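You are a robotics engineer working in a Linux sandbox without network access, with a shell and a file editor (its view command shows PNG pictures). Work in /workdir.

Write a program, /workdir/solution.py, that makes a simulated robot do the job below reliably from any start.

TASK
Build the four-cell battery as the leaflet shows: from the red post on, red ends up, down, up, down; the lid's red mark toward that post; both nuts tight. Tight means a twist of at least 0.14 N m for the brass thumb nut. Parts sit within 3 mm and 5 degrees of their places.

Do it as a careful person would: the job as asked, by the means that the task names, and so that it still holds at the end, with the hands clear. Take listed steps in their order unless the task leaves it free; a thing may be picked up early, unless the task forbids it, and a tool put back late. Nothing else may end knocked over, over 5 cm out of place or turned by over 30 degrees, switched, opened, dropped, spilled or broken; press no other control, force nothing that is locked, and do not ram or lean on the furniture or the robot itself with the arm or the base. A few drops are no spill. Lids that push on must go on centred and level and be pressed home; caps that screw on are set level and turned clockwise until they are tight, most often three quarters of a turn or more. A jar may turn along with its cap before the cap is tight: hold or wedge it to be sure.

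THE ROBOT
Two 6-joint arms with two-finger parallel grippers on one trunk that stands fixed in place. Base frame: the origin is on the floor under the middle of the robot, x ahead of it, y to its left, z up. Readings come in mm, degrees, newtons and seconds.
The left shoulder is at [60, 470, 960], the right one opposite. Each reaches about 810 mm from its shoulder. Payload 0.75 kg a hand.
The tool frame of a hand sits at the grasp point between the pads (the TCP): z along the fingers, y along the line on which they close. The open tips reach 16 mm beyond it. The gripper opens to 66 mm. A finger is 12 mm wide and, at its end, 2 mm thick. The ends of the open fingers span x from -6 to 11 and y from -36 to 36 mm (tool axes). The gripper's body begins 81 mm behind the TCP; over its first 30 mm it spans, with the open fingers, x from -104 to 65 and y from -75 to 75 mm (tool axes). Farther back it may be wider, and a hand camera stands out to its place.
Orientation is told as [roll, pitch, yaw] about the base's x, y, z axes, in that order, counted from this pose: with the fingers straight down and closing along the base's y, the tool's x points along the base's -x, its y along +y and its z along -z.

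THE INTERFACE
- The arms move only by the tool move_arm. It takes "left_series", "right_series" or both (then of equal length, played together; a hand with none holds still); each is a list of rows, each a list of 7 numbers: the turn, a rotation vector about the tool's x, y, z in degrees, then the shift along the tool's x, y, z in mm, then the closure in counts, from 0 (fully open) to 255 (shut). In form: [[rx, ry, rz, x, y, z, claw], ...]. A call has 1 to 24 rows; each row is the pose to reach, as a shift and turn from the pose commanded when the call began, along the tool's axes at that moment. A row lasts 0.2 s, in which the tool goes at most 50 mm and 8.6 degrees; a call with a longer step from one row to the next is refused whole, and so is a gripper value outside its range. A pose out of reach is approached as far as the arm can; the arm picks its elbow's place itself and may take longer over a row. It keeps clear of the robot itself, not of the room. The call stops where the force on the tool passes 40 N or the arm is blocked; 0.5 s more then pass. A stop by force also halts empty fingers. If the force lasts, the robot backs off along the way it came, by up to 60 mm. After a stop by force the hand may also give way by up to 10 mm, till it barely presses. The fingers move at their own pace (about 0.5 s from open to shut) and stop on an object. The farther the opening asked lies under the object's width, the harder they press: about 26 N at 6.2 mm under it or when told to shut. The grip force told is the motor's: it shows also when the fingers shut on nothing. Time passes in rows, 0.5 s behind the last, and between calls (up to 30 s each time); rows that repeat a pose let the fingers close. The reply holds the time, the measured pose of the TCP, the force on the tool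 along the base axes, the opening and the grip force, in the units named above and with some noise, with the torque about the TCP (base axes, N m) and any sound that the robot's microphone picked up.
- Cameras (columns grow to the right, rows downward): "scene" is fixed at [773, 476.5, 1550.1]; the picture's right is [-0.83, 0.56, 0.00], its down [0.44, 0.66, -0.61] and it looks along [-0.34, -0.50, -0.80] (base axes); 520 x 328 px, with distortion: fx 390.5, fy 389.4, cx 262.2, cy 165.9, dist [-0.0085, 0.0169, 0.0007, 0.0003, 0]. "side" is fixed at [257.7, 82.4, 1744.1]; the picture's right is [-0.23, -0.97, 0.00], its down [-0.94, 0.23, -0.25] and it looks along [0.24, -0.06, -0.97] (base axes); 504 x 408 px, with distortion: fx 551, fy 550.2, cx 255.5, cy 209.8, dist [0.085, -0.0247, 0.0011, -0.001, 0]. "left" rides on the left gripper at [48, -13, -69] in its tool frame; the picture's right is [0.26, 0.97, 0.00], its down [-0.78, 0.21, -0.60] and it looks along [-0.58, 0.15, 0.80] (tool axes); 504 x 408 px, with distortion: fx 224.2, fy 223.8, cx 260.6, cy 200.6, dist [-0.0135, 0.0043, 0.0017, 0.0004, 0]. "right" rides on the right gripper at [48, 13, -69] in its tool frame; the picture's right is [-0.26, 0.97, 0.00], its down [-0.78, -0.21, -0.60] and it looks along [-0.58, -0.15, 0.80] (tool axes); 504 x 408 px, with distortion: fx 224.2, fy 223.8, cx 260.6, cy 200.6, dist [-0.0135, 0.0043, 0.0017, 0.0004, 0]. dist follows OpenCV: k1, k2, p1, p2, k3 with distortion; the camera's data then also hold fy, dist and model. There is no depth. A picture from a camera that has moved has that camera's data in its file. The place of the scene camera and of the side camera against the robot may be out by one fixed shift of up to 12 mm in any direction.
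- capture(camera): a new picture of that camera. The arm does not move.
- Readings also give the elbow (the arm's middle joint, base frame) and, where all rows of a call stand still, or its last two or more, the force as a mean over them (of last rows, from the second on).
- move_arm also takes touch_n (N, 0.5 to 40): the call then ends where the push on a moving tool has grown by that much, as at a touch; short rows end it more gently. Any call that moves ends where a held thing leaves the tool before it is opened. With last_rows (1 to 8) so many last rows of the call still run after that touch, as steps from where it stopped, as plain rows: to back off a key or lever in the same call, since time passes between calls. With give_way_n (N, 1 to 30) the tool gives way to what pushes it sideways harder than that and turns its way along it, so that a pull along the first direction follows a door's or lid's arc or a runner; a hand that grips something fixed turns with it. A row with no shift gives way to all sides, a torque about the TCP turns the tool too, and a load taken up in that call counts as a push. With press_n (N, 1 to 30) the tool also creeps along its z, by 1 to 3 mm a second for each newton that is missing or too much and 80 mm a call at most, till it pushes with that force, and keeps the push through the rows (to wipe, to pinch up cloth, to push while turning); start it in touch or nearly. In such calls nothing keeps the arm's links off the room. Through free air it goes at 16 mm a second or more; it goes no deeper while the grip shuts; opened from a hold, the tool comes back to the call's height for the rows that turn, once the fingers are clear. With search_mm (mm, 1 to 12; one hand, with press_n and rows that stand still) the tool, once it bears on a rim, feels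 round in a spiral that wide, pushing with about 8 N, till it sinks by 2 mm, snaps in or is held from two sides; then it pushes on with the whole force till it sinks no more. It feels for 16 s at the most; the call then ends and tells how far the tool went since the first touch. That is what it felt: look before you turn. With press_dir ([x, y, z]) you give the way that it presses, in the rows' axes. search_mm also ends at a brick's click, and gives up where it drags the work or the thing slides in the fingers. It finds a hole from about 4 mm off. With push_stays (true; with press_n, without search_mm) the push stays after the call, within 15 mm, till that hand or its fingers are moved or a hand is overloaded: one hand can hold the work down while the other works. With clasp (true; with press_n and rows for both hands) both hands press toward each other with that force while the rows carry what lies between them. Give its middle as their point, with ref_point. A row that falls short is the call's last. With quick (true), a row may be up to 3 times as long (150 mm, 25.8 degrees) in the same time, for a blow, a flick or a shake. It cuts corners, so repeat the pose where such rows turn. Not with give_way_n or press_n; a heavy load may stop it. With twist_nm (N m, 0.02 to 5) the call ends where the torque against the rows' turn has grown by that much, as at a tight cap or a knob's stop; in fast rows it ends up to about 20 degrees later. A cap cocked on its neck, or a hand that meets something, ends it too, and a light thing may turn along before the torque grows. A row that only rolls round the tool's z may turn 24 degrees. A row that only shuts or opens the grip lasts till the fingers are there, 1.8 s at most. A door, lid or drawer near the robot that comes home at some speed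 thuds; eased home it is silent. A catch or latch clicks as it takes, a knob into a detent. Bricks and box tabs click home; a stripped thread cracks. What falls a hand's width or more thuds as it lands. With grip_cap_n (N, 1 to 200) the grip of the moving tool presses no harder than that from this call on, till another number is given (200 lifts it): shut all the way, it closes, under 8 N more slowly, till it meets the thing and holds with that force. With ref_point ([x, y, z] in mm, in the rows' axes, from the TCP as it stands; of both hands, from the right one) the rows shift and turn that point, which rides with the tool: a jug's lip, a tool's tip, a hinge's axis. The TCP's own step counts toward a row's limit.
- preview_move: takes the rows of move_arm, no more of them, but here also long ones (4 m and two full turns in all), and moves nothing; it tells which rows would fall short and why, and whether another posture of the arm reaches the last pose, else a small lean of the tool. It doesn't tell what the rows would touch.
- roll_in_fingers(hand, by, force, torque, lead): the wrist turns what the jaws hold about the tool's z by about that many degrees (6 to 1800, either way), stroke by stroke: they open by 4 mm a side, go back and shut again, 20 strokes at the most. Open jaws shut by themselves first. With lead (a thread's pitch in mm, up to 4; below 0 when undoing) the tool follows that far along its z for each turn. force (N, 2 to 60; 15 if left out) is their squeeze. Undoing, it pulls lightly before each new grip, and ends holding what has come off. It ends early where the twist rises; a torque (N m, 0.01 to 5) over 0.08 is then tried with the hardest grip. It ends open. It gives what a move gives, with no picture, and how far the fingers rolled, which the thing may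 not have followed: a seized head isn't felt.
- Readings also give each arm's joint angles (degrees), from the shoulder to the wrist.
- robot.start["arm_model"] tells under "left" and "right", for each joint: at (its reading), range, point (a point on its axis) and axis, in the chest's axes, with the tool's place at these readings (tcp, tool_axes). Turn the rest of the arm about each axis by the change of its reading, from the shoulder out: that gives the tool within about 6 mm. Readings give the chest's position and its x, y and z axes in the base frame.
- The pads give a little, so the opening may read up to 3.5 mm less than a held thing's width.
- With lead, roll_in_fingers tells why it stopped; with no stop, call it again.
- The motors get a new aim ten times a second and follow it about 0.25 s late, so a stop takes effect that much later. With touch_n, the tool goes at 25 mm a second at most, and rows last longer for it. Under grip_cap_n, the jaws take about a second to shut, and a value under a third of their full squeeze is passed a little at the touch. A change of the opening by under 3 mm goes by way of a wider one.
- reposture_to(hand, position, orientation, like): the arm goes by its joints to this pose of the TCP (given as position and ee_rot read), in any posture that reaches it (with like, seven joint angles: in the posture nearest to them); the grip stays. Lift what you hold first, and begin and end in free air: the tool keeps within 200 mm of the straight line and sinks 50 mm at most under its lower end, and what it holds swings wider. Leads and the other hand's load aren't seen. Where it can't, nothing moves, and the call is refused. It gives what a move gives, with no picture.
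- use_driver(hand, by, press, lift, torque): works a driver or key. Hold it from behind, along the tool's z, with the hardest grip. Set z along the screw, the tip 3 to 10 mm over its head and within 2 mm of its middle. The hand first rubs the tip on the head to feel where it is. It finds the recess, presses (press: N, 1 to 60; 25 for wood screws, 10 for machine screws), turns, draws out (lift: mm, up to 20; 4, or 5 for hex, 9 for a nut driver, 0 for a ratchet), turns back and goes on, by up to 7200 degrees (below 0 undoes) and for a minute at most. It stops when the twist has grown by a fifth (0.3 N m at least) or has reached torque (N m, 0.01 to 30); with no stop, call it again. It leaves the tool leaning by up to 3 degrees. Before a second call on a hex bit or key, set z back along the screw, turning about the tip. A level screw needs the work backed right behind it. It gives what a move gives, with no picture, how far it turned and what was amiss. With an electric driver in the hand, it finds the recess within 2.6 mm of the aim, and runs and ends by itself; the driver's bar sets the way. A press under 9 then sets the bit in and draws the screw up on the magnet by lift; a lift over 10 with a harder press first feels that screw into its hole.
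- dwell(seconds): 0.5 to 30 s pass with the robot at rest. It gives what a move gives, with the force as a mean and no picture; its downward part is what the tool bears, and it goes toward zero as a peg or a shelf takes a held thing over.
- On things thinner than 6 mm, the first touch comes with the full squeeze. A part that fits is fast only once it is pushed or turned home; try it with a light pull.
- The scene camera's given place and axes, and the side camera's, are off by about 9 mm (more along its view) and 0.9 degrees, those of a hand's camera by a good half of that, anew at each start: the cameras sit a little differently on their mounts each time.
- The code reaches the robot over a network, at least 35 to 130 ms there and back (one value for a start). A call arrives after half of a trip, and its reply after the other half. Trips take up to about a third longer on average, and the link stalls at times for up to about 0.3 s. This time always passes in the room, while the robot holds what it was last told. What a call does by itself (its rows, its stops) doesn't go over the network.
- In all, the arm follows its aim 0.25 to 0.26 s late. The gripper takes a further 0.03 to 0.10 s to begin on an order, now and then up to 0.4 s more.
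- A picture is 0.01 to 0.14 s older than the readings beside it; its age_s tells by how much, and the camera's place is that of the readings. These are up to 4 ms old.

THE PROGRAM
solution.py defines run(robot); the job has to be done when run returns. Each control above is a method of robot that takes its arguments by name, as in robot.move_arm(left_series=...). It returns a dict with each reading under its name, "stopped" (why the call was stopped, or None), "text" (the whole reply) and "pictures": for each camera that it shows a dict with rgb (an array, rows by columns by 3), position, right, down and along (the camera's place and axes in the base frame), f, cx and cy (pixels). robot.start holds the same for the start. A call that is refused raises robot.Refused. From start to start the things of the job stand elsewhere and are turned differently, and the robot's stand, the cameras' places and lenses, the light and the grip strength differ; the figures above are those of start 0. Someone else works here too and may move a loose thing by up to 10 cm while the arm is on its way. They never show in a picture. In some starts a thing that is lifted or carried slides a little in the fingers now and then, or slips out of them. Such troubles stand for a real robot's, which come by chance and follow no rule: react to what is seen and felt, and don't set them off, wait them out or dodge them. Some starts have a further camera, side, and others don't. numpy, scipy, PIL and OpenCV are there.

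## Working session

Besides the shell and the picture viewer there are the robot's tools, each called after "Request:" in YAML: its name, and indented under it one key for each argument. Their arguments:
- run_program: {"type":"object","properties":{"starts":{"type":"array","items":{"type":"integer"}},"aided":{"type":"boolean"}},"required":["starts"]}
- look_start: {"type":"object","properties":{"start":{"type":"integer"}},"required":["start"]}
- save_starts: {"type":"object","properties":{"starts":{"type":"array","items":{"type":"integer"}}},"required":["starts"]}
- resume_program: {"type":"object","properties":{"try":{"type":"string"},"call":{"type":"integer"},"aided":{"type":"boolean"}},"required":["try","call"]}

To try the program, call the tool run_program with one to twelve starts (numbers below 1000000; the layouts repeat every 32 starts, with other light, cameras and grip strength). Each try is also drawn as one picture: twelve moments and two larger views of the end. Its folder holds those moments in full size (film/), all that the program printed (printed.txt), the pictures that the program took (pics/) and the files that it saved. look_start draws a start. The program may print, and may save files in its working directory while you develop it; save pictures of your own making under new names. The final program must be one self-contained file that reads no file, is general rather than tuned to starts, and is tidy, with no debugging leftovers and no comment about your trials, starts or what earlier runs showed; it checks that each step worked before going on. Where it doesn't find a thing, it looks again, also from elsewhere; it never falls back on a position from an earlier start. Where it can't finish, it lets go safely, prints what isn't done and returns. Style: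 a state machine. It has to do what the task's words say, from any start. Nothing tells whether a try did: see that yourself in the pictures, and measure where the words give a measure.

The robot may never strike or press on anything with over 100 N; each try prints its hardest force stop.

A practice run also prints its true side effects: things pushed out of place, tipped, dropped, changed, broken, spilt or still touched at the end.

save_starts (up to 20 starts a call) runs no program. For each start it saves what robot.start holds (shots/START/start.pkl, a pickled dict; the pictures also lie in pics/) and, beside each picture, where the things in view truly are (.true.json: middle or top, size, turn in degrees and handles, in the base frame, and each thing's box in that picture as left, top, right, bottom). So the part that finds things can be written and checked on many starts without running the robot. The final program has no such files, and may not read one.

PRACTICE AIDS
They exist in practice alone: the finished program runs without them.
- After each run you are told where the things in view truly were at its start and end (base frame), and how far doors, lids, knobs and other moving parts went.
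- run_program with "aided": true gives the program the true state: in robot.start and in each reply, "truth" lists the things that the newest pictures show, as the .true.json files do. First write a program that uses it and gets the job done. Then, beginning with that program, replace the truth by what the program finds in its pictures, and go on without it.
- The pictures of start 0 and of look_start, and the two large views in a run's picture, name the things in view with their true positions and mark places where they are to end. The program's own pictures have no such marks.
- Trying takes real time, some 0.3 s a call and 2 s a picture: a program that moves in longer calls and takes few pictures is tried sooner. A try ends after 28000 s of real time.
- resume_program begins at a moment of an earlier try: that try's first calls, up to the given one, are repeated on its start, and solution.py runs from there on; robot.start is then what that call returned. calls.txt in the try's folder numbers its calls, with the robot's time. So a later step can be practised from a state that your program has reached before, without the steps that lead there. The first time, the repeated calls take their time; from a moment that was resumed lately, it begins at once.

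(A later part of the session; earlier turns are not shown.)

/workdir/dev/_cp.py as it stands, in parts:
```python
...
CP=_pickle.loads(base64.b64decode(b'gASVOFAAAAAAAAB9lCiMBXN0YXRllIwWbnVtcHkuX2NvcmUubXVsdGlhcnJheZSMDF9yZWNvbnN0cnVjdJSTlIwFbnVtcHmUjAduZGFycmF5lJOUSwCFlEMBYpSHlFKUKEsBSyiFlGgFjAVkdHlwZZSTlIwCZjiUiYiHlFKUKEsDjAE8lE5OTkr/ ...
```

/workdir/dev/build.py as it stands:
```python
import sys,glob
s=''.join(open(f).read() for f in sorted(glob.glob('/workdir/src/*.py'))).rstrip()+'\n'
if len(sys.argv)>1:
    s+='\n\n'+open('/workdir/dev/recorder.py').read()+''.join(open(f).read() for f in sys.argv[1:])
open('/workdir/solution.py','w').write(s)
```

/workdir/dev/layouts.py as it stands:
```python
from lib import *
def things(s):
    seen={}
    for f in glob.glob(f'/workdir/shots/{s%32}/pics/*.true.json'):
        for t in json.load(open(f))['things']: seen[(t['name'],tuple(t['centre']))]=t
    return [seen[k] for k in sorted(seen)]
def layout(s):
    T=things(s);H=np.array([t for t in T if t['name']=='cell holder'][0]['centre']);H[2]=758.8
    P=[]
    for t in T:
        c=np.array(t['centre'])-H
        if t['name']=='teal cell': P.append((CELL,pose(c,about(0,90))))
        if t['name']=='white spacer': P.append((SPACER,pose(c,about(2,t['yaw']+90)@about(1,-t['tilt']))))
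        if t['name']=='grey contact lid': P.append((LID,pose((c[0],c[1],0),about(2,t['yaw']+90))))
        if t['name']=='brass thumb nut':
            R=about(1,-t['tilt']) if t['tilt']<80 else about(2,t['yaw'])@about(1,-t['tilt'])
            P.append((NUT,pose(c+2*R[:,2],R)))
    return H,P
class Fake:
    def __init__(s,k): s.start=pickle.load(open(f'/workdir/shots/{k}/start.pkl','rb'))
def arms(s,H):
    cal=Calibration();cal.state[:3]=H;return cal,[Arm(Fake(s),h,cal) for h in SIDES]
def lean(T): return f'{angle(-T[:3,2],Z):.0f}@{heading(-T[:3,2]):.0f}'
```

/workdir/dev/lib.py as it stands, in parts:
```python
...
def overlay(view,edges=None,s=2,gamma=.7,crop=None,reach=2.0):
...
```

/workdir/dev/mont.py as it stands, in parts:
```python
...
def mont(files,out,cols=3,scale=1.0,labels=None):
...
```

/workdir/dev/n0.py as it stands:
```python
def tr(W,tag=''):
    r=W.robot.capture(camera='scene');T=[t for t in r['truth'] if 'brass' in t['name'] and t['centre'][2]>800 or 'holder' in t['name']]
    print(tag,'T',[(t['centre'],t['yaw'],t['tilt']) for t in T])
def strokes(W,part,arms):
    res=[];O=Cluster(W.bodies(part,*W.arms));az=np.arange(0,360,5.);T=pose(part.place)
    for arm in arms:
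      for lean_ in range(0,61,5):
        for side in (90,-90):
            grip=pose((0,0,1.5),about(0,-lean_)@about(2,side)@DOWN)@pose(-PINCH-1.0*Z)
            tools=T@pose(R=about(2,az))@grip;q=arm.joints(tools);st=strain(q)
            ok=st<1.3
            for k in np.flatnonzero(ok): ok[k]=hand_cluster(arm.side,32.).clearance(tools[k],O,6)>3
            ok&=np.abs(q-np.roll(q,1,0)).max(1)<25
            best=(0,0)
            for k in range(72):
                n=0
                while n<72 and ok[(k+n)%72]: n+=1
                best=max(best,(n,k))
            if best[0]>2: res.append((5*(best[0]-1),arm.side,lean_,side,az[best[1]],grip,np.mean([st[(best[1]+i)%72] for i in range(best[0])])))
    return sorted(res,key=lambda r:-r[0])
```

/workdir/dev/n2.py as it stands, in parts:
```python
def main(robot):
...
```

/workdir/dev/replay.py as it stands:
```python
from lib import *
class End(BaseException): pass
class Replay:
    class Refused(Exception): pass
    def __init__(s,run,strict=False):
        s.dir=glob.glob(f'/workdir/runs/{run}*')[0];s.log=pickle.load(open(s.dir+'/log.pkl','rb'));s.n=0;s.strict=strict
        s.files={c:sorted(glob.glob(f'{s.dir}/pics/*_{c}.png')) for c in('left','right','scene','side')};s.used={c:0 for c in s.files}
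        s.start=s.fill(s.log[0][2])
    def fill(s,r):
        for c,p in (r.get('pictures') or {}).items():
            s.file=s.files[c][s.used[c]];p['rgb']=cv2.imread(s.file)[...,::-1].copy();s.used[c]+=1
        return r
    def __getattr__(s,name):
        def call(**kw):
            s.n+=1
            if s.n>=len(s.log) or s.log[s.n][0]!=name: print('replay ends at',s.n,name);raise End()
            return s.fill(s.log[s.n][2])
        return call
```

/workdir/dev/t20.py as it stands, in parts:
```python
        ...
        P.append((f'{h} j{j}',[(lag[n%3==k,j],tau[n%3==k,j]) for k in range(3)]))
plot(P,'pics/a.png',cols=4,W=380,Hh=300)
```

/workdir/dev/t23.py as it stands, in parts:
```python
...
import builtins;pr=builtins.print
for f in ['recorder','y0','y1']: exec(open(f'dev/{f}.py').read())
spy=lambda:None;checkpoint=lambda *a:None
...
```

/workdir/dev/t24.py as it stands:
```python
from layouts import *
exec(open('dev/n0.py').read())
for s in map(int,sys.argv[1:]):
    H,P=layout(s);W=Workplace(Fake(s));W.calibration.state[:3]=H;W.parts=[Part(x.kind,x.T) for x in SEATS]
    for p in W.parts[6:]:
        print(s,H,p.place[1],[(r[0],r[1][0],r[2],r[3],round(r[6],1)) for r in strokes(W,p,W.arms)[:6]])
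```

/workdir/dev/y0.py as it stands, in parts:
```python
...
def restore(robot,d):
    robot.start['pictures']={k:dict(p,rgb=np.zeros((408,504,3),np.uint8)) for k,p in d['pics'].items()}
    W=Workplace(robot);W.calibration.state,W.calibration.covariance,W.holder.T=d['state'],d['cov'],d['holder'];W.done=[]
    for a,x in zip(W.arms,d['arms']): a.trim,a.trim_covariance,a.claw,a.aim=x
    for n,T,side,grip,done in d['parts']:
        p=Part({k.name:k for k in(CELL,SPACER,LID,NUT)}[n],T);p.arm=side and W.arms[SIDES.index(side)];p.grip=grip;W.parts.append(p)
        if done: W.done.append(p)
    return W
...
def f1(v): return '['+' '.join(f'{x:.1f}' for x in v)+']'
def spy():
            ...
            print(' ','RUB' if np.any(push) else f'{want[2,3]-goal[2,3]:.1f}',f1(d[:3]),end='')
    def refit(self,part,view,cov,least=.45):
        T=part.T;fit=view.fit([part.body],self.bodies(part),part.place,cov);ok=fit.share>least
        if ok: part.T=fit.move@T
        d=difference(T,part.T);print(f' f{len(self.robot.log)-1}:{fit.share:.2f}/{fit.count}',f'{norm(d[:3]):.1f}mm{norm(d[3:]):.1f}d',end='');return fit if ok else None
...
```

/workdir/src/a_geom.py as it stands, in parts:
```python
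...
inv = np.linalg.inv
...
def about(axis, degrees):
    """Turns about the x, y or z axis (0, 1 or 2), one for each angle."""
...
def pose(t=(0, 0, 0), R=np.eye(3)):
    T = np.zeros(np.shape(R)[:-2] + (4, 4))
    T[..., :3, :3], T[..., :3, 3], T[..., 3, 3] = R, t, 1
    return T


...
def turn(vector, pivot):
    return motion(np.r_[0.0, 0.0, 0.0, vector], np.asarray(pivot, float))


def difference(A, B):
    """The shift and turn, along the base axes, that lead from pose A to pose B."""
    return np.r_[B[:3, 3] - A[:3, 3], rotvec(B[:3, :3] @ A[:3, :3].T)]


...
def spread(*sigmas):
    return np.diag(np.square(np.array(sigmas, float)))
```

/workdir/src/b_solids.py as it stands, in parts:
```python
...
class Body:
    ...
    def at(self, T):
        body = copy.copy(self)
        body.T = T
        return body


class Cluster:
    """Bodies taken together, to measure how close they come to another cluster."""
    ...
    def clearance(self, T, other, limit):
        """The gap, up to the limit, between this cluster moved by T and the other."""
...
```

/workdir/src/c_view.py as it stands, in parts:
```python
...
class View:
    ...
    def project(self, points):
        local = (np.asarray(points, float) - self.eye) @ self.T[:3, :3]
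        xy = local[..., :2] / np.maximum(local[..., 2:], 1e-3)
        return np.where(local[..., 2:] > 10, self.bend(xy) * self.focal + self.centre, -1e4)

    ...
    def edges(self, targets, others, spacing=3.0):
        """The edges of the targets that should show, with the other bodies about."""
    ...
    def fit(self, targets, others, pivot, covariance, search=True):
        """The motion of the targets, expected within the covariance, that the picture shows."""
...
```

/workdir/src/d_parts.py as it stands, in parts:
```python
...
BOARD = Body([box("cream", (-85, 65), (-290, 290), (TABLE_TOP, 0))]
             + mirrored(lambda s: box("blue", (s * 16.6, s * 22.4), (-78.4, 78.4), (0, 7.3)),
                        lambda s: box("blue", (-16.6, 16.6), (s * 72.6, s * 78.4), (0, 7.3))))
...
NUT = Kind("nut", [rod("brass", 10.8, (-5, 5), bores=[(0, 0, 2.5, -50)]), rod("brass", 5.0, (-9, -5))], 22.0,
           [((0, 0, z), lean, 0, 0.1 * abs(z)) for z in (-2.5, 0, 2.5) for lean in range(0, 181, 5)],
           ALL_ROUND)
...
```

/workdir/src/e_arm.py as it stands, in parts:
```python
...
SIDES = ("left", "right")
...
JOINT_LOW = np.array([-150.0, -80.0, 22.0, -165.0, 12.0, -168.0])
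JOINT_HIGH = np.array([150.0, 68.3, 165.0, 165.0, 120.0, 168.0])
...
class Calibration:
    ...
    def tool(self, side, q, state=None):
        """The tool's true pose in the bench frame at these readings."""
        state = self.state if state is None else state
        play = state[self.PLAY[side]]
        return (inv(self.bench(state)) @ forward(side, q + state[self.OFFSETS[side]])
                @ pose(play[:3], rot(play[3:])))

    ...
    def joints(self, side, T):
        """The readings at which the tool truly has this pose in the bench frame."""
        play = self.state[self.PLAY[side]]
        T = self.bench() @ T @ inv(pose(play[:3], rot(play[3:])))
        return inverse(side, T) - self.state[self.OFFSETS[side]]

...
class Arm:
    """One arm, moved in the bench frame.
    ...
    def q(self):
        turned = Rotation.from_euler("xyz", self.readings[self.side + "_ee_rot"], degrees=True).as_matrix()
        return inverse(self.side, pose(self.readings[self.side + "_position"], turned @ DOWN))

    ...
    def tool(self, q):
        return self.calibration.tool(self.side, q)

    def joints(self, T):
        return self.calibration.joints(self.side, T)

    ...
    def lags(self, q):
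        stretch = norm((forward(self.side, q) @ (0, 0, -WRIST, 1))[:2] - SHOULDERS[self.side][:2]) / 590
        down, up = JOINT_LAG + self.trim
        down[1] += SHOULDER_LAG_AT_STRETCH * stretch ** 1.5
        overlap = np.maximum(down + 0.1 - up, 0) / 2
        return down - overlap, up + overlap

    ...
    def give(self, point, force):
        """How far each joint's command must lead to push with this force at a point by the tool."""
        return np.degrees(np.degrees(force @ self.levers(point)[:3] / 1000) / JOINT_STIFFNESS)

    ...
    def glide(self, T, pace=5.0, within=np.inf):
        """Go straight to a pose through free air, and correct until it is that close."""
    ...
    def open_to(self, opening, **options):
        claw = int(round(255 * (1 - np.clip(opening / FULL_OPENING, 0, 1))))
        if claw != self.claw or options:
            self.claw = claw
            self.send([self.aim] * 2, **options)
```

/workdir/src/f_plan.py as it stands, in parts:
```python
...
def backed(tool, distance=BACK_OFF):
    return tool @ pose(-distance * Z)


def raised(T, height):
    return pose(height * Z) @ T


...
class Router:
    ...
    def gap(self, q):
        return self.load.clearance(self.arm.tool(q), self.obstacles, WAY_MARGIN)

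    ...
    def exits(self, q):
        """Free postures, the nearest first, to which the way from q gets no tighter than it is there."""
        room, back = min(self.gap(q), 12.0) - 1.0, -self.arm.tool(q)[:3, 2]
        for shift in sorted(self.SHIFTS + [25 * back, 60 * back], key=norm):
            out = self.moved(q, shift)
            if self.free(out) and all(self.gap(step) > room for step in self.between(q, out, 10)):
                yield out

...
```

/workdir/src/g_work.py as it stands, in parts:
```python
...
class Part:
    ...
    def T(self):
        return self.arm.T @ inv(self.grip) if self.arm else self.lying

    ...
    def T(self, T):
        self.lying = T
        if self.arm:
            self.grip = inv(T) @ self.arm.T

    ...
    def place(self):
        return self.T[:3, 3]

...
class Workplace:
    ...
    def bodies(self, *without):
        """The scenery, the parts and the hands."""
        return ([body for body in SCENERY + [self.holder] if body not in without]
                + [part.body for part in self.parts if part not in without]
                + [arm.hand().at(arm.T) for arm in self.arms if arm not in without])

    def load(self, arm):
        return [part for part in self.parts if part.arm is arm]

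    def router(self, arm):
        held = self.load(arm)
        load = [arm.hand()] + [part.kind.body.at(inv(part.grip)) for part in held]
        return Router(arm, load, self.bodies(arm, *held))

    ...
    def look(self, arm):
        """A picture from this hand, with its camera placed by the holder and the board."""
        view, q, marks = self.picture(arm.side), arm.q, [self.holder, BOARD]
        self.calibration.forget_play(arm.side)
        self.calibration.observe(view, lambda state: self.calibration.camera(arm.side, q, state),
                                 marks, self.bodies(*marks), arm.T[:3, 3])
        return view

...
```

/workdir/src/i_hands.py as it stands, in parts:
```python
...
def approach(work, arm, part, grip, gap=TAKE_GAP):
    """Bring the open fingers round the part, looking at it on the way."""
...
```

```bash
cd /workdir; cat > dev/t25.py <<'E'
from replay import *
import pickle as _pickle
for f in ['y0','_cp','n0']: exec(open(f'dev/{f}.py').read())
R=Replay('021_start9');W=restore(R,CP);part=[p for p in W.parts if p.kind is NUT and p.place[2]>50][0]
n,side,l,sd,a0,grip,_=strokes(W,part,W.arms)[0];arm=W.arms[0];part.T=pose(part.place,about(2,a0+n))
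r=W.router(arm);g=np.clip(arm.joints(backed(part.T@grip)),JOINT_LOW,JOINT_HIGH)
print(arm.q,g,r.gap(arm.q),r.gap(g),len(list(r.exits(arm.q))),len(list(r.exits(g))))
for b in W.bodies(arm): print(r.load.clearance(arm.tool(g),Cluster([b]),50),end=' ')
E
python3 dev/t25.py
```

```text
[-43.06  34.36  75.19  -3.68  32.52   3.84] [-57.45  55.92  38.23  38.14  73.88 -78.58] 16.0 -5.456070774545719 14 0
50 50 50 50 50 31.188778048858318 50 44.0255699028775 50 48.64159609227558 45.76140564212736 29.80475670463099 24.758162880413987 50 -5.456070774545719 
```

```bash
cd /workdir; sed -i 's/    part.T=pose(part.place,about(2,a0+n))/    part.T=pose(part.place,about(2,a0+n));W.park(W.other(arm))/' dev/n2.py; python3 dev/build.py dev/y0.py dev/_cp.py dev/n0.py dev/n2.py
```

```text
(no output)
```

Request:
resume_program:
  try: "020_start9"
  call: 326
  aided: true

```text
start 9: the program ran to its end; ended at 674 s after 4 calls; force stops 0; side effects: none; picture: runs/022_start9/film.png
truly, at the start (base frame, mm): teal cell middle [490.0, 200.0, 769.0], turned 0.0 degrees; teal cell middle [490.0, 95.0, 769.0], turned 0.0 degrees; teal cell middle [550.0, 200.0, 769.0], turned 0.0 degrees; teal cell middle [550.0, 95.0, 769.0], turned 0.0 degrees; white spacer middle [490.0, -225.0, 763.0], turned -90.0 degrees; grey contact lid middle [560.0, -225.0, 774.0], turned -90.0 degrees; brass thumb nut middle [476.0, -54.0, 766.0], turned 31.0 degrees; brass thumb nut middle [429.0, 9.0, 757.0], turned 110.0 degrees; roll stick middle [545.0, 352.0, 816.0], turned to -0.0 degrees (shut -25.0, open 25.0); cell holder middle [535.0, -40.0, 807.0], turned -90.0 degrees; cream pack board middle [525.0, -40.0, 758.0], turned -90.0 degrees; transmitter power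 button middle [545.0, 400.0, 792.0], slid to -0.0 (shut 0.0, open 2.0); radio transmitter middle [568.0, 400.0, 771.0], turned -90.0 degrees; throttle stick middle [533.0, 448.0, 813.0], turned to -25.0 degrees (shut -25.0, open 25.0); cell leaflet middle [705.0, -10.0, 883.0], turned -90.0 degrees; arming switch middle [600.0, 468.0, 806.0], turned to -25.0 degrees (shut -25.0, open 25.0)
truly, at the end (base frame, mm): teal cell middle [534.0, -78.0, 799.0], turned 172.0 degrees; teal cell middle [534.0, -29.0, 799.0], turned -90.0 degrees; teal cell middle [535.0, -53.0, 799.0], turned -97.0 degrees; teal cell middle [535.0, -4.0, 799.0], turned -30.0 degrees; white spacer middle [534.0, -41.0, 823.0], turned 90.0 degrees; grey contact lid middle [534.0, -41.0, 842.0], turned -90.0 degrees; brass thumb nut middle [534.0, 20.0, 854.0], turned 32.0 degrees; brass thumb nut middle [429.0, 9.0, 757.0], turned 110.0 degrees; cell holder middle [534.0, -41.0, 807.0], turned -90.0 degrees; cream pack board middle [525.0, -40.0, 758.0], turned -90.0 degrees; cell leaflet middle [705.0, -10.0, 883.0], turned -90.0 degrees; roll stick middle [545.0, 352.0, 816.0], turned to -0.0 degrees (shut -25.0, open 25.0); transmitter power button middle [545.0, 400.0, 792.0], slid to -0.0 (shut 0.0, open 2.0); radio transmitter middle [568.0, 400.0, 771.0], turned -90.0 degrees; motor bell middle [836.0, -230.0, 925.0], turned to 0.0 degrees (shut 0.0, open 360.0); red propeller nut middle [836.0, -230.0, 947.0], turned -90.0 degrees
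truly, parts that move: roll stick turns from -25 (shut) to 25 (open) degrees: -0 at the start, -0 to -0 on the way, -0 at the end; transmitter power button slides from 0 (shut) to 2 (open) mm: -0 at the start, -0 to -0 on the way, -0 at the end; throttle stick turns from -25 (shut) to 25 (open) degrees: -25 at the start, -25 to -25 on the way, -25 at the end; arming switch turns from -25 (shut) to 25 (open) degrees: -25 at the start, -25 to -25 on the way, -25 at the end; motor bell turns from 0 (shut) to 360 (open) degrees: 0 at the start, 0 to 0 on the way, 0 at the end

    ~~~~~~~~^^^^^^^^^^^^^^^^^^^^
  File "solution.py", line 1214, in approach
    raise Trouble(f"the {part.kind.name} is not where it was seen")
<run_path>.Trouble: the nut is not where it was seen

calls 4 cpu 1
```

```bash
cd /workdir; cut -c1-420 runs/022_start9/out.txt | head -40
```

```text
120 left 40 -90 345.0
 f4:0.44/26 0.0mm0.0dTraceback (most recent call last):
  File "solution.py", line 1336, in run
    try: main(R)
         ~~~~^^^
  File "solution.py", line 1425, in main
    approach(W,arm,part,grip,10);tr(W)
    ~~~~~~~~^^^^^^^^^^^^^^^^^^^^
  File "solution.py", line 1214, in approach
    raise Trouble(f"the {part.kind.name} is not where it was seen")
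<run_path>.Trouble: the nut is not where it was seen
```

```bash
cd /workdir; cat > dev/see.py <<'E'
"""see.py RUN 'scripts' n1 n2 ...: replay a run and draw the part fits at these calls"""
from replay import *
import builtins;pr=builtins.print
for f in ['recorder']+sys.argv[2].split(): exec(open(f'dev/{f}.py').read())
spy=lambda:None;checkpoint=lambda *a:None
want=list(map(int,sys.argv[3:]));old=Workplace.refit;ims=[];labels=[];S=int(os.environ.get('S',2))
def refit(self,part,view,cov,*a,**k):
    b0=part.body;f=view.fit([b0],self.bodies(part),part.place,cov);r=old(self,part,view,cov,*a,**k)
    if R.n in want:
        b=b0.at(f.move@b0.T);O=self.bodies(part);M=[self.holder,BOARD]
        ims.append(overlay(view,[view.edges([b],O),view.edges(M,self.bodies(*M))],s=S,crop=(view.project(b.place),600//S,440//S)));labels.append(f'{R.n} {f.share:.2f}')
    return r
Workplace.refit=refit
R=Replay(sys.argv[1]);R.log=R.log[:max(want)+1];print=lambda *a,**k:None
try: main(R)
except (End,Trouble): pass
mont(ims,'pics/a.png',min(2,len(ims)),1,labels)
E
S=5 python3 dev/see.py 022_start9 'y0 _cp n0 n2' 4
```

```text
(no output)
```

View /workdir/pics/a.png

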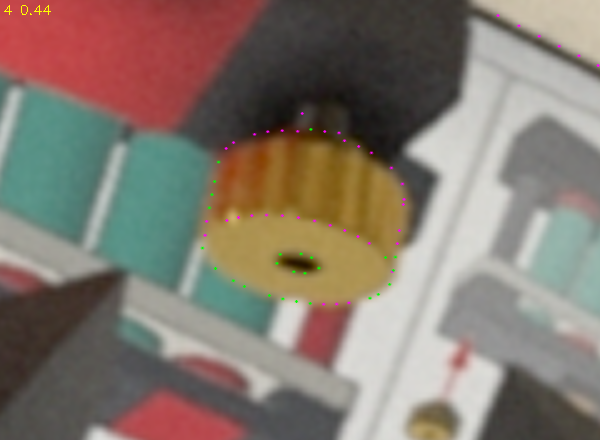

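```bash
cd /workdir; sed -i 's/def refit(self,part,view,cov,least=.45):/def refit(self,part,view,cov,least=.3):/' dev/y0.py; python3 dev/build.py dev/y0.py dev/_cp.py dev/n0.py dev/n2.py
```

```text
(no output)
```

Request:
resume_program:
  try: "020_start9"
  call: 326
  aided: true

```text
start 9: the program ran to its end; ended at 906 s after 130 calls; force stops 0; side effects: none; picture: runs/023_start9/film.png
truly, at the start (base frame, mm): teal cell middle [490.0, 200.0, 769.0], turned 0.0 degrees; teal cell middle [490.0, 95.0, 769.0], turned 0.0 degrees; teal cell middle [550.0, 200.0, 769.0], turned 0.0 degrees; teal cell middle [550.0, 95.0, 769.0], turned 0.0 degrees; white spacer middle [490.0, -225.0, 763.0], turned -90.0 degrees; grey contact lid middle [560.0, -225.0, 774.0], turned -90.0 degrees; brass thumb nut middle [476.0, -54.0, 766.0], turned 31.0 degrees; brass thumb nut middle [429.0, 9.0, 757.0], turned 110.0 degrees; roll stick middle [545.0, 352.0, 816.0], turned to -0.0 degrees (shut -25.0, open 25.0); cell holder middle [535.0, -40.0, 807.0], turned -90.0 degrees; cream pack board middle [525.0, -40.0, 758.0], turned -90.0 degrees; transmitter power button middle [545.0, 400.0, 792.0], slid to -0.0 (shut 0.0, open 2.0); radio transmitter middle [568.0, 400.0, 771.0], turned -90.0 degrees; throttle stick middle [533.0, 448.0, 813.0], turned to -25.0 degrees (shut -25.0, open 25.0); cell leaflet middle [705.0, -10.0, 883.0], turned -90.0 degrees; arming switch middle [600.0, 468.0, 806.0], turned to -25.0 degrees (shut -25.0, open 25.0)
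truly, at the end (base frame, mm): teal cell middle [535.0, -76.0, 799.0], turned 173.0 degrees; teal cell middle [535.0, -27.0, 799.0], turned -90.0 degrees; teal cell middle [535.0, -51.0, 799.0], turned -97.0 degrees; teal cell middle [535.0, -2.0, 799.0], turned -30.0 degrees; white spacer middle [535.0, -39.0, 823.0], turned 90.0 degrees; grey contact lid middle [534.0, -39.0, 842.0], turned -90.0 degrees; brass thumb nut middle [535.0, 22.0, 851.0], turned -23.0 degrees; brass thumb nut middle [429.0, 9.0, 757.0], turned 110.0 degrees; cell holder middle [535.0, -39.0, 807.0], turned -90.0 degrees; cream pack board middle [525.0, -40.0, 758.0], turned -90.0 degrees; cell leaflet middle [705.0, -10.0, 883.0], turned -90.0 degrees; roll stick middle [545.0, 352.0, 816.0], turned to -0.0 degrees (shut -25.0, open 25.0); transmitter power button middle [545.0, 400.0, 792.0], slid to -0.0 (shut 0.0, open 2.0); radio transmitter middle [568.0, 400.0, 771.0], turned -90.0 degrees; motor bell middle [836.0, -230.0, 925.0], turned to 0.0 degrees (shut 0.0, open 360.0); voltage checker middle [910.0, 101.0, 756.0], turned -10.0 degrees
truly, parts that move: roll stick turns from -25 (shut) to 25 (open) degrees: -0 at the start, -0 to -0 on the way, -0 at the end; transmitter power button slides from 0 (shut) to 2 (open) mm: -0 at the start, -0 to -0 on the way, -0 at the end; throttle stick turns from -25 (shut) to 25 (open) degrees: -25 at the start, -25 to -25 on the way, -25 at the end; arming switch turns from -25 (shut) to 25 (open) degrees: -25 at the start, -25 to -25 on the way, -25 at the end; motor bell turns from 0 (shut) to 360 (open) degrees: 0 at the start, 0 to 0 on the way, 0 at the end
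calls 130 cpu 5
```

```bash
cd /workdir; cut -c1-420 runs/023_start9/out.txt | head -44
```

```text
120 left 40 -90 345.0
 f4:0.44/27 0.6mm0.2d f10:0.64/43 0.1mm0.0d T [([534.0, 20.0, 854.0], 32.0, 0), ([534.0, -41.0, 807.0], -90.0, 0)]

S 0 op 20.9 21.3 at [-0.4 -0.8 -1.4 0.1 -0.0 -0.3] end [-0.3 -0.9 1.1 -0.2 0.2 0.5] F [-7.5, 4.5, 0.7] [-0.11, -0.03, 0.06] None  T [([533.0, 21.0, 854.0], -88.0, 1), ([534.0, -40.0, 807.0], -90.0, 1)]
 f19:0.63/44 0.3mm0.1d nut [-0.1 60.8 97.1]
S 1 op 20.5 21.1 at [0.1 -1.1 -0.7 0.1 0.3 -0.0] end [0.1 -0.8 2.1 -0.1 0.2 0.8] F [-7.7, 4.4, 2.5] [-0.08, 0.04, 0.04] None  T [([534.0, 21.0, 854.0], 151.0, 0), ([534.0, -40.0, 807.0], -90.0, 0)]
 f26:0.61/42 0.4mm0.1d nut [-0.3 60.8 96.8]
S 2 op 20.5 21.3 at [-1.4 -0.6 0.4 0.0 0.2 -0.1] end [0.2 0.3 -1.1 0.1 0.3 0.8] F [-9.2, 6.0, 1.7] [-0.15, 0.04, 0.07] None  T [([535.0, 21.0, 853.0], 38.0, 0), ([535.0, -40.0, 807.0], -90.0, 0)]
 f37:0.60/42 0.4mm0.1d nut [0.0 60.8 96.5]
S 3 op 20.1 21.4 at [0.3 -0.1 -0.9 0.1 0.0 0.1] end [-0.6 -0.4 -1.1 0.3 0.4 0.7] F [-8.6, 4.7, 0.0] [-0.13, 0.08, 0.06] None  T [([534.0, 21.0, 853.0], -67.0, 1), ([534.0, -40.0, 807.0], -90.0, 0)]
 f47:0.60/42 0.3mm0.1d nut [0.3 60.8 96.3]
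S 4 op 20.5 20.6 at [-0.2 0.0 1.0 -0.0 0.3 0.2] end [0.4 -1.7 3.0 -0.2 0.3 0.6] F [-7.8, 2.8, 3.5] [-0.11, 0.04, 0.02] None  T [([534.0, 21.0, 853.0], -177.0, 0), ([534.0, -40.0, 807.0], -90.0, 0)]
 f55:0.64/44 0.5mm0.1d nut [-0.1 60.9 95.9]
S 5 op 20.5 20.5 at [-1.2 -0.1 0.9 0.0 0.0 0.2] end [1.3 -1.1 6.1 -0.1 -0.1 0.7] F [-7.1, 4.4, 3.3] [-0.09, -0.01, 0.07] None  T [([534.0, 21.0, 853.0], 115.0, 1), ([534.0, -40.0, 807.0], -90.0, 1)]
 f63:0.56/39 0.4mm0.1d nut [0.3 60.8 95.9]
S 6 op 20.5 21.2 at [0.1 0.1 -1.0 0.0 -0.1 -0.2] end [2.0 -1.6 4.9 -0.6 -0.1 0.6] F [-6.7, 2.6, 4.9] [-0.09, -0.07, 0.04] None  T [([534.0, 21.0, 853.0], 2.0, 1), ([535.0, -40.0, 807.0], -90.0, 1)]
 f70:0.58/38 0.3mm0.0d nut [0.5 60.8 95.7]
S 7 op 20.5 21.1 at [-1.0 0.1 -3.1 0.2 0.3 0.1] end [0.8 -1.3 3.0 -0.1 -0.3 0.6] F [-7.0, 3.0, 2.1] [-0.07, -0.09, 0.07] None  T [([534.0, 21.0, 852.0], -106.0, 0), ([534.0, -40.0, 807.0], -90.0, 0)]
 f81:0.58/40 0.5mm0.1d nut [0.2 60.9 95.4]
S 8 op 20.5 21.1 at [-0.2 0.2 -1.5 0.1 0.0 0.1] end [-0.3 -0.4 3.3 -0.2 0.2 0.4] F [-8.5, 3.7, 0.9] [-0.12, -0.07, 0.07] None  T [([533.0, 21.0, 852.0], 152.0, 1), ([534.0, -40.0, 807.0], -90.0, 1)]
 f89:0.60/41 0.3mm0.1d nut [-0.1 61.0 95.3]
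S 9 op 20.5 21.2 at [-3.5 -1.0 1.9 0.2 0.2 -0.2] end [2.0 -1.1 5.2 -0.4 -0.4 0.3] F [-5.8, 3.1, 2.8] [-0.12, -0.15, 0.08] None  T [([534.0, 22.0, 852.0], 38.0, 0), ([534.0, -39.0, 807.0], -90.0, 0)]
 f99:0.58/39 0.2mm0.0d nut [-0.2 61.1 95.1]
S 10 op 20.9 20.9 at [0.0 -0.1 -0.8 -0.0 -0.3 -0.3] end [0.8 -0.7 1.5 -0.3 0.4 0.8] F [-7.5, 4.6, 3.6] [-0.11, -0.01, 0.05] None  T [([534.0, 21.0, 852.0], -72.0, 1), ([534.0, -40.0, 807.0], -90.0, 0)]
 f106:0.55/36 0.3mm0.0d nut [-0.1 61.0 94.8]
S 11 op 20.9 20.7 at [0.3 -0.5 2.3 -0.2 -0.0 0.4] end [2.2 -1.5 7.1 -0.7 -0.3 0.6] F [-6.0, 3.4, 4.7] [-0.02, -0.06, 0.05] None  T [([535.0, 21.0, 851.0], 173.0, 0), ([535.0, -40.0, 807.0], -90.0, 0)]
 f114:0.54/37 0.5mm0.1d nut [0.3 61.0 94.5]
S 12 op 20.9 20.8 at [-0.4 -0.2 0.6 -0.2 0.2 0.1] end [1.1 -2.2 5.4 -0.6 0.1 0.9] F [-5.5, 2.5, 5.3] [-0.12, -0.03, 0.06] None  T [([534.0, 21.0, 851.0], 53.0, 0), ([534.0, -40.0, 807.0], -90.0, 0)]
 f121:0.55/36 0.5mm0.0d nut [0.0 61.2 94.2]
S 13 op 20.9 20.8 at [0.2 -0.2 -0.7 0.1 -0.1 -0.1] end [-0.2 -1.4 3.3 -0.2 -0.0 0.3] F [-7.7, 3.4, 2.2] [-0.09, -0.08, 0.03] None  T [([533.0, 22.0, 851.0], -22.0, 1), ([534.0, -39.0, 807.0], -90.0, 1)]
 f128:0.56/38 0.3mm0.1d nut [-0.3 61.2 94.0]
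```

```bash
cd /workdir; cat > dev/t23.py <<'E'
from replay import *
import builtins;pr=builtins.print
for f in ['recorder']+sys.argv[2].split(): exec(open(f'dev/{f}.py').read())
checkpoint=lambda *a:None
f0=Arm.follow
def follow(self,path,free=True,push=0.):
    q0=self.q;l=self.lags(q0);a0=self.aim
    f0(self,path,free,push)
    if int(sys.argv[3])<=R.n<=int(sys.argv[4]) and len(path)>5:
        pr(R.n,'free' if free else 'LOAD','q',self.q.round(0),'miss',path[-1]-self.q,'z',difference(self.T,self.tool(path[-1]))[2].round(1),'lag1',np.array(l)[:,1],'lag2',np.array(l)[:,2])
Arm.follow=follow
R=Replay(sys.argv[1]);print=lambda *a,**k:None
try: main(R)
except (End,Trouble): pass
E
python3 dev/t23.py 023_start9 'y0 _cp n0 n2' 10 130
```

```text
16 LOAD q [-32.  63.  31. -41.  73.  80.] miss [ 0.06  0.5  -0.87  0.24  0.62  0.25] z -1.1 lag1 [-2.29  0.07] lag2 [0.42 0.66]
20 free q [-55.  61.  35.  38.  71. -78.] miss [ 0.01  0.23 -0.11 -0.13  0.05  0.26] z -2.2 lag1 [-2.31  0.07] lag2 [0.42 0.66]
23 LOAD q [-32.  63.  30. -41.  73.  79.] miss [ 0.05  0.54 -0.77  0.16  0.61  0.61] z -2.1 lag1 [-2.25  0.13] lag2 [0.62 0.8 ]
27 free q [-55.  61.  35.  38.  71. -77.] miss [-0.04  0.33 -0.07  0.32 -0.18 -0.08] z -2.5 lag1 [-2.26  0.13] lag2 [0.62 0.8 ]
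34 LOAD q [-32.  63.  31. -41.  73.  79.] miss [-0.01  0.41 -1.02  0.04  0.71  0.43] z 1.1 lag1 [-1.69  0.23] lag2 [0.5 0.6]
38 free q [-55.  61.  35.  38.  70. -78.] miss [-0.05 -0.13 -0.41  0.06  0.3   0.17] z 3.9 lag1 [-1.71  0.23] lag2 [0.5 0.6]
44 LOAD q [-32.  64.  30. -40.  74.  79.] miss [ 0.11  0.24 -0.63 -0.13  0.41  0.71] z 1.1 lag1 [-1.69  0.12] lag2 [0.37 0.47]
48 free q [-55.  61.  34.  38.  71. -77.] miss [ 0.05 -0.11  0.6   0.01 -0.34  0.09] z -2.2 lag1 [-1.71  0.12] lag2 [0.37 0.47]
52 LOAD q [-32.  64.  29. -41.  74.  79.] miss [ 0.07 -0.07  0.58  0.17 -0.06  0.93] z -3.0 lag1 [-1.55  0.17] lag2 [0.58 0.68]
56 free q [-55.  62.  34.  38.  71. -77.] miss [-0.06 -0.44  0.66  0.18 -0.24 -0.32] z 1.4 lag1 [-1.57  0.17] lag2 [0.58 0.68]
60 LOAD q [-32.  63.  29. -40.  74.  79.] miss [ 0.06  0.3   0.53 -0.16 -0.05  1.  ] z -6.1 lag1 [-2.15 -0.1 ] lag2 [0.53 0.63]
64 free q [-55.  61.  34.  38.  71. -77.] miss [ 0.    0.28  0.3   0.14 -0.4  -0.12] z -4.5 lag1 [-2.18 -0.1 ] lag2 [0.53 0.63]
67 LOAD q [-32.  64.  29. -41.  74.  79.] miss [-0.04  0.04  0.63  0.31  0.16  0.62] z -4.9 lag1 [-1.91  0.22] lag2 [0.49 0.59]
71 free q [-55.  61.  34.  38.  71. -77.] miss [-0.02  0.28  0.31  0.08 -0.16 -0.09] z -4.8 lag1 [-1.93  0.22] lag2 [0.49 0.59]
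78 LOAD q [-32.  64.  29. -40.  74.  79.] miss [ 0.11  0.52 -0.48 -0.1   0.67  0.39] z -3.0 lag1 [-1.69 -0.05] lag2 [0.55 0.65]
82 free q [-55.  61.  34.  38.  71. -77.] miss [ 0.01 -0.27  0.92  0.22 -0.32 -0.45] z -1.9 lag1 [-1.71 -0.05] lag2 [0.55 0.65]
86 LOAD q [-32.  63.  30. -41.  74.  79.] miss [ 0.01  0.53 -0.51  0.17  0.2   0.39] z -3.3 lag1 [-2.18 -0.09] lag2 [0.58 0.68]
90 free q [-55.  61.  35.  38.  71. -77.] miss [-0.02  0.1  -0.06 -0.09 -0.35 -0.1 ] z -0.8 lag1 [-2.2  -0.09] lag2 [0.58 0.68]
96 LOAD q [-32.  64.  29. -41.  74.  80.] miss [-0.02  0.15  0.57  0.05  0.1   0.31] z -5.2 lag1 [-2.33  0.11] lag2 [0.46 0.56]
100 free q [-55.  61.  33.  38.  72. -77.] miss [ 0.02 -0.32  1.54  0.08 -1.02 -0.46] z -5.1 lag1 [-2.35  0.11] lag2 [0.46 0.56]
103 LOAD q [-32.  63.  30. -41.  73.  79.] miss [-0.05  0.16 -0.2   0.34  0.35  0.67] z -1.5 lag1 [-2.16  0.28] lag2 [0.67 0.77]
107 free q [-55.  61.  35.  38.  71. -77.] miss [ 0.    0.14  0.13 -0.   -0.13 -0.11] z -2.2 lag1 [-2.18  0.28] lag2 [0.67 0.77]
111 LOAD q [-32.  63.  29. -41.  74.  80.] miss [-0.07  0.39  0.32  0.38  0.26  0.47] z -7.1 lag1 [-2.11  0.06] lag2 [0.66 0.76]
115 free q [-55.  61.  34.  38.  71. -77.] miss [-0.09 -0.02  1.04  0.2  -0.6  -0.45] z -5.3 lag1 [-2.13  0.06] lag2 [0.66 0.76]
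118 LOAD q [-32.  64.  29. -41.  74.  79.] miss [0.04 0.33 0.12 0.4  0.37 0.83] z -5.4 lag1 [-1.88  0.35] lag2 [0.8 0.9]
122 free q [-55.  62.  35.  38.  70. -78.] miss [ 0.13 -0.37 -0.12  0.02  0.24  0.11] z 4.8 lag1 [-1.91  0.35] lag2 [0.8 0.9]
125 LOAD q [-32.  63.  30. -41.  74.  80.] miss [ 0.1   0.35 -0.14  0.1   0.2   0.4 ] z -3.3 lag1 [-2.16  0.05] lag2 [0.63 0.73]
129 free q [-55.  61.  35.  38.  70. -78.] miss [-0.06  0.08 -0.22  0.   -0.09 -0.01] z 0.5 lag1 [-2.18  0.05] lag2 [0.63 0.73]
```

```bash
cd /workdir; cat > dev/mkcp.py <<'E'
"""mkcp.py RUN 'scripts' : replay to the end (or call n) and make dev/_cp2.py"""
from replay import *
import builtins,base64;pr=builtins.print
for f in ['recorder']+sys.argv[2].split(): exec(open(f'dev/{f}.py').read())
cp=checkpoint;checkpoint=lambda *a:None
i0=Workplace.__init__
def init(s,r):
    global WW;WW=s;i0(s,r)
Workplace.__init__=init
R=Replay(sys.argv[1]);print=lambda *a,**k:None
if len(sys.argv)>3: R.log=R.log[:int(sys.argv[3])+1]
try: main(R)
except (End,Trouble): pass
os.chdir('/tmp');cp(WW,'x');pr('calls',len(R.log)-1)
open('/workdir/dev/_cp2.py','w').write(f"import base64\nCP=_pickle.loads(base64.b64decode({base64.b64encode(open('cp_x.pkl','rb').read())!r}))\n")
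E
python3 dev/mkcp.py 023_start9 'y0 _cp n0 n2'; tail -1 runs/023_start9/calls.txt
sed -i 's/ok=st<1.3/ok=(st<1.3)\&(q[:,2]>50)/' dev/n0.py; python3 dev/t24.py 9 0 25 6 | sed 's/np.float64//g'
cat > dev/n3.py <<'E'
def main(robot):
    spy();W=restore(robot,CP);part=[p for p in W.parts if p.kind is NUT and p.place[2]>50][0]
    n,side,l,sd,a0,grip,_=strokes(W,part,W.arms)[0];arm=W.arms[SIDES.index(side)];print(n,side,l,sd,a0)
    part.T=pose(part.place,about(2,a0+n));arm.glide(backed(arm.T))
    approach(W,arm,part,grip,10);tr(W)
    c=part.place.copy()
    def tools(a): return pose(c)@pose(R=about(2,a))@grip
    def rd():
        F=np.array(W.readings[side+'_force']);M=np.array(W.readings[side+'_wrist_torque'])
        return f"F {F} M {M} axis {M[2]+np.cross(arm.T[:3,3]-c,F)[2]/1000:.3f} q {arm.q}"
    for k in range(16):
        arm.open_to(0);T0=arm.T;op=arm.opening;print('\nS',k,'op',op,'at',f1(difference(tools(a0+n),T0)),end=' ')
        stop=None;dz=(arm.T@inv(grip))[2,3]-c[2]
        try:
            path=arm.joints(raised(tools(np.linspace(a0+n,a0,int(n/7)+2)[1:]),dz))
            s0=arm.send;arm.send=lambda aims,**o:s0(aims,twist_nm=0.12)
            arm.follow(path,free=False,push=arm.give(c,-1.5*Z))
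        except Trouble as e: stop=str(e)
        del arm.send
        print('end',f1(difference(tools(a0),arm.T)),rd(),stop,end=' ');tr(W)
        if stop: checkpoint(W,'stop');break
        arm.open_to(32)
        arm.follow(arm.joints(tools(np.linspace(a0,a0+n,int(n/7)+2)[1:])))
        r=W.refit(part,W.look(arm),spread(.5,.5,1,.5,.5,.5));c[:]=part.place;print(' nut',f1(c),end='');arm.glide(tools(a0+n),within=1.5)
    if not stop: return
    T0=arm.T
    for k in range(1,14):
        arm.follow(arm.joints((turn(-1.5*k*Z,c)@T0)[None]),free=False,push=arm.give(c,-1.5*Z))
        print(k,f1(difference(T0,arm.T)),rd(),W.robot.log[-1][2].get('sound'),end=' ');tr(W)
    print(W.robot.robot.dwell(seconds=1)['text'])
    arm.open_to(32);tr(W)
E
python3 dev/build.py dev/y0.py dev/_cp2.py dev/n0.py dev/n3.py
```

```text
calls 130
456 905.6 s move_arm
9 [535.  -40.  758.8] 61.0 [(95, 'l', 45, -90, (0.3)), (85, 'l', 40, -90, (0.1)), (75, 'l', 35, -90, (0.1)), (75, 'r', 50, -90, (0.4)), (65, 'r', 45, -90, (0.2)), (55, 'l', 30, -90, (0.1))]
9 [535.  -40.  758.8] -61.0 [(135, 'r', 40, -90, (0.2)), (130, 'r', 35, -90, (0.1)), (125, 'r', 30, -90, (0.1)), (115, 'r', 25, -90, (0.1)), (105, 'r', 20, -90, (0.1)), (75, 'r', 15, -90, (0.0))]
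0 [585.   10.  758.8] 61.0 [(85, 'l', 45, -90, (0.2)), (80, 'l', 40, -90, (0.1)), (65, 'l', 35, -90, (0.1)), (45, 'l', 30, -90, (0.1)), (45, 'l', 60, 90, (0.5)), (40, 'l', 45, 90, (0.4))]
0 [585.   10.  758.8] -61.0 [(80, 'r', 45, -90, (0.2)), (65, 'r', 40, -90, (0.1)), (45, 'r', 35, -90, (0.1)), (40, 'r', 60, 90, (0.5)), (35, 'r', 45, 90, (0.4)), (35, 'r', 50, 90, (0.4))]
25 [585.  -40.  758.8] 61.0 [(70, 'l', 50, -90, (0.4)), (60, 'l', 45, -90, (0.1)), (40, 'l', 40, -90, (0.1)), (35, 'r', 50, -90, (0.2)), (30, 'l', 50, 90, (0.5)), (30, 'l', 55, 90, (0.5))]
25 [585.  -40.  758.8] -61.0 [(100, 'r', 40, -90, (0.1)), (100, 'r', 45, -90, (0.3)), (90, 'r', 35, -90, (0.1)), (70, 'r', 30, -90, (0.1)), (50, 'r', 25, -90, (0.0)), (45, 'r', 40, 90, (0.4))]
6 [535.   60.  758.8] 61.0 [(145, 'l', 40, -90, (0.3)), (140, 'l', 30, -90, (0.1)), (140, 'l', 35, -90, (0.2)), (135, 'l', 25, -90, (0.1)), (125, 'l', 20, -90, (0.1)), (110, 'l', 15, -90, (0.1))]
6 [535.   60.  758.8] -61.0 [(80, 'l', 45, -90, (0.2)), (80, 'r', 45, -90, (0.2)), (70, 'l', 40, -90, (0.1)), (70, 'r', 40, -90, (0.1)), (50, 'l', 35, -90, (0.1)), (50, 'r', 35, -90, (0.1))]
```

Request:
resume_program:
  try: "023_start9"
  call: 456
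  aided: true

```text
start 9: the program ran to its end; ended at 1037 s after 96 calls; force stops 0; side effects: none; picture: runs/024_start9/film.png
truly, at the start (base frame, mm): teal cell middle [490.0, 200.0, 769.0], turned 0.0 degrees; teal cell middle [490.0, 95.0, 769.0], turned 0.0 degrees; teal cell middle [550.0, 200.0, 769.0], turned 0.0 degrees; teal cell middle [550.0, 95.0, 769.0], turned 0.0 degrees; white spacer middle [490.0, -225.0, 763.0], turned -90.0 degrees; grey contact lid middle [560.0, -225.0, 774.0], turned -90.0 degrees; brass thumb nut middle [476.0, -54.0, 766.0], turned 31.0 degrees; brass thumb nut middle [429.0, 9.0, 757.0], turned 110.0 degrees; roll stick middle [545.0, 352.0, 816.0], turned to -0.0 degrees (shut -25.0, open 25.0); cell holder middle [535.0, -40.0, 807.0], turned -90.0 degrees; cream pack board middle [525.0, -40.0, 758.0], turned -90.0 degrees; transmitter power button middle [545.0, 400.0, 792.0], slid to -0.0 (shut 0.0, open 2.0); radio transmitter middle [568.0, 400.0, 771.0], turned -90.0 degrees; throttle stick middle [533.0, 448.0, 813.0], turned to -25.0 degrees (shut -25.0, open 25.0); cell leaflet middle [705.0, -10.0, 883.0], turned -90.0 degrees; arming switch middle [600.0, 468.0, 806.0], turned to -25.0 degrees (shut -25.0, open 25.0)
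truly, at the end (base frame, mm): teal cell middle [535.0, -77.0, 799.0], turned 172.0 degrees; teal cell middle [535.0, -28.0, 799.0], turned -90.0 degrees; teal cell middle [535.0, -52.0, 799.0], turned -99.0 degrees; teal cell middle [535.0, -3.0, 799.0], turned -31.0 degrees; white spacer middle [535.0, -40.0, 823.0], turned 90.0 degrees; grey contact lid middle [535.0, -41.0, 842.0], turned -90.0 degrees; brass thumb nut middle [535.0, 21.0, 849.0], turned -11.0 degrees; brass thumb nut middle [429.0, 9.0, 757.0], turned 110.0 degrees; cell holder middle [535.0, -40.0, 807.0], turned -90.0 degrees; cream pack board middle [525.0, -40.0, 758.0], turned -90.0 degrees; cell leaflet middle [705.0, -10.0, 883.0], turned -90.0 degrees; roll stick middle [545.0, 352.0, 816.0], turned to -0.0 degrees (shut -25.0, open 25.0); transmitter power button middle [545.0, 400.0, 792.0], slid to -0.0 (shut 0.0, open 2.0); radio transmitter middle [568.0, 400.0, 771.0], turned -90.0 degrees; voltage checker middle [910.0, 101.0, 756.0], turned -10.0 degrees; motor bell middle [836.0, -230.0, 925.0], turned to 0.0 degrees (shut 0.0, open 360.0)
truly, parts that move: roll stick turns from -25 (shut) to 25 (open) degrees: -0 at the start, -0 to -0 on the way, -0 at the end; transmitter power button slides from 0 (shut) to 2 (open) mm: -0 at the start, -0 to -0 on the way, -0 at the end; throttle stick turns from -25 (shut) to 25 (open) degrees: -25 at the start, -25 to -25 on the way, -25 at the end; arming switch turns from -25 (shut) to 25 (open) degrees: -25 at the start, -25 to -25 on the way, -25 at the end; motor bell turns from 0 (shut) to 360 (open) degrees: 0 at the start, 0 to 0 on the way, 0 at the end
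calls 95 cpu 3
```

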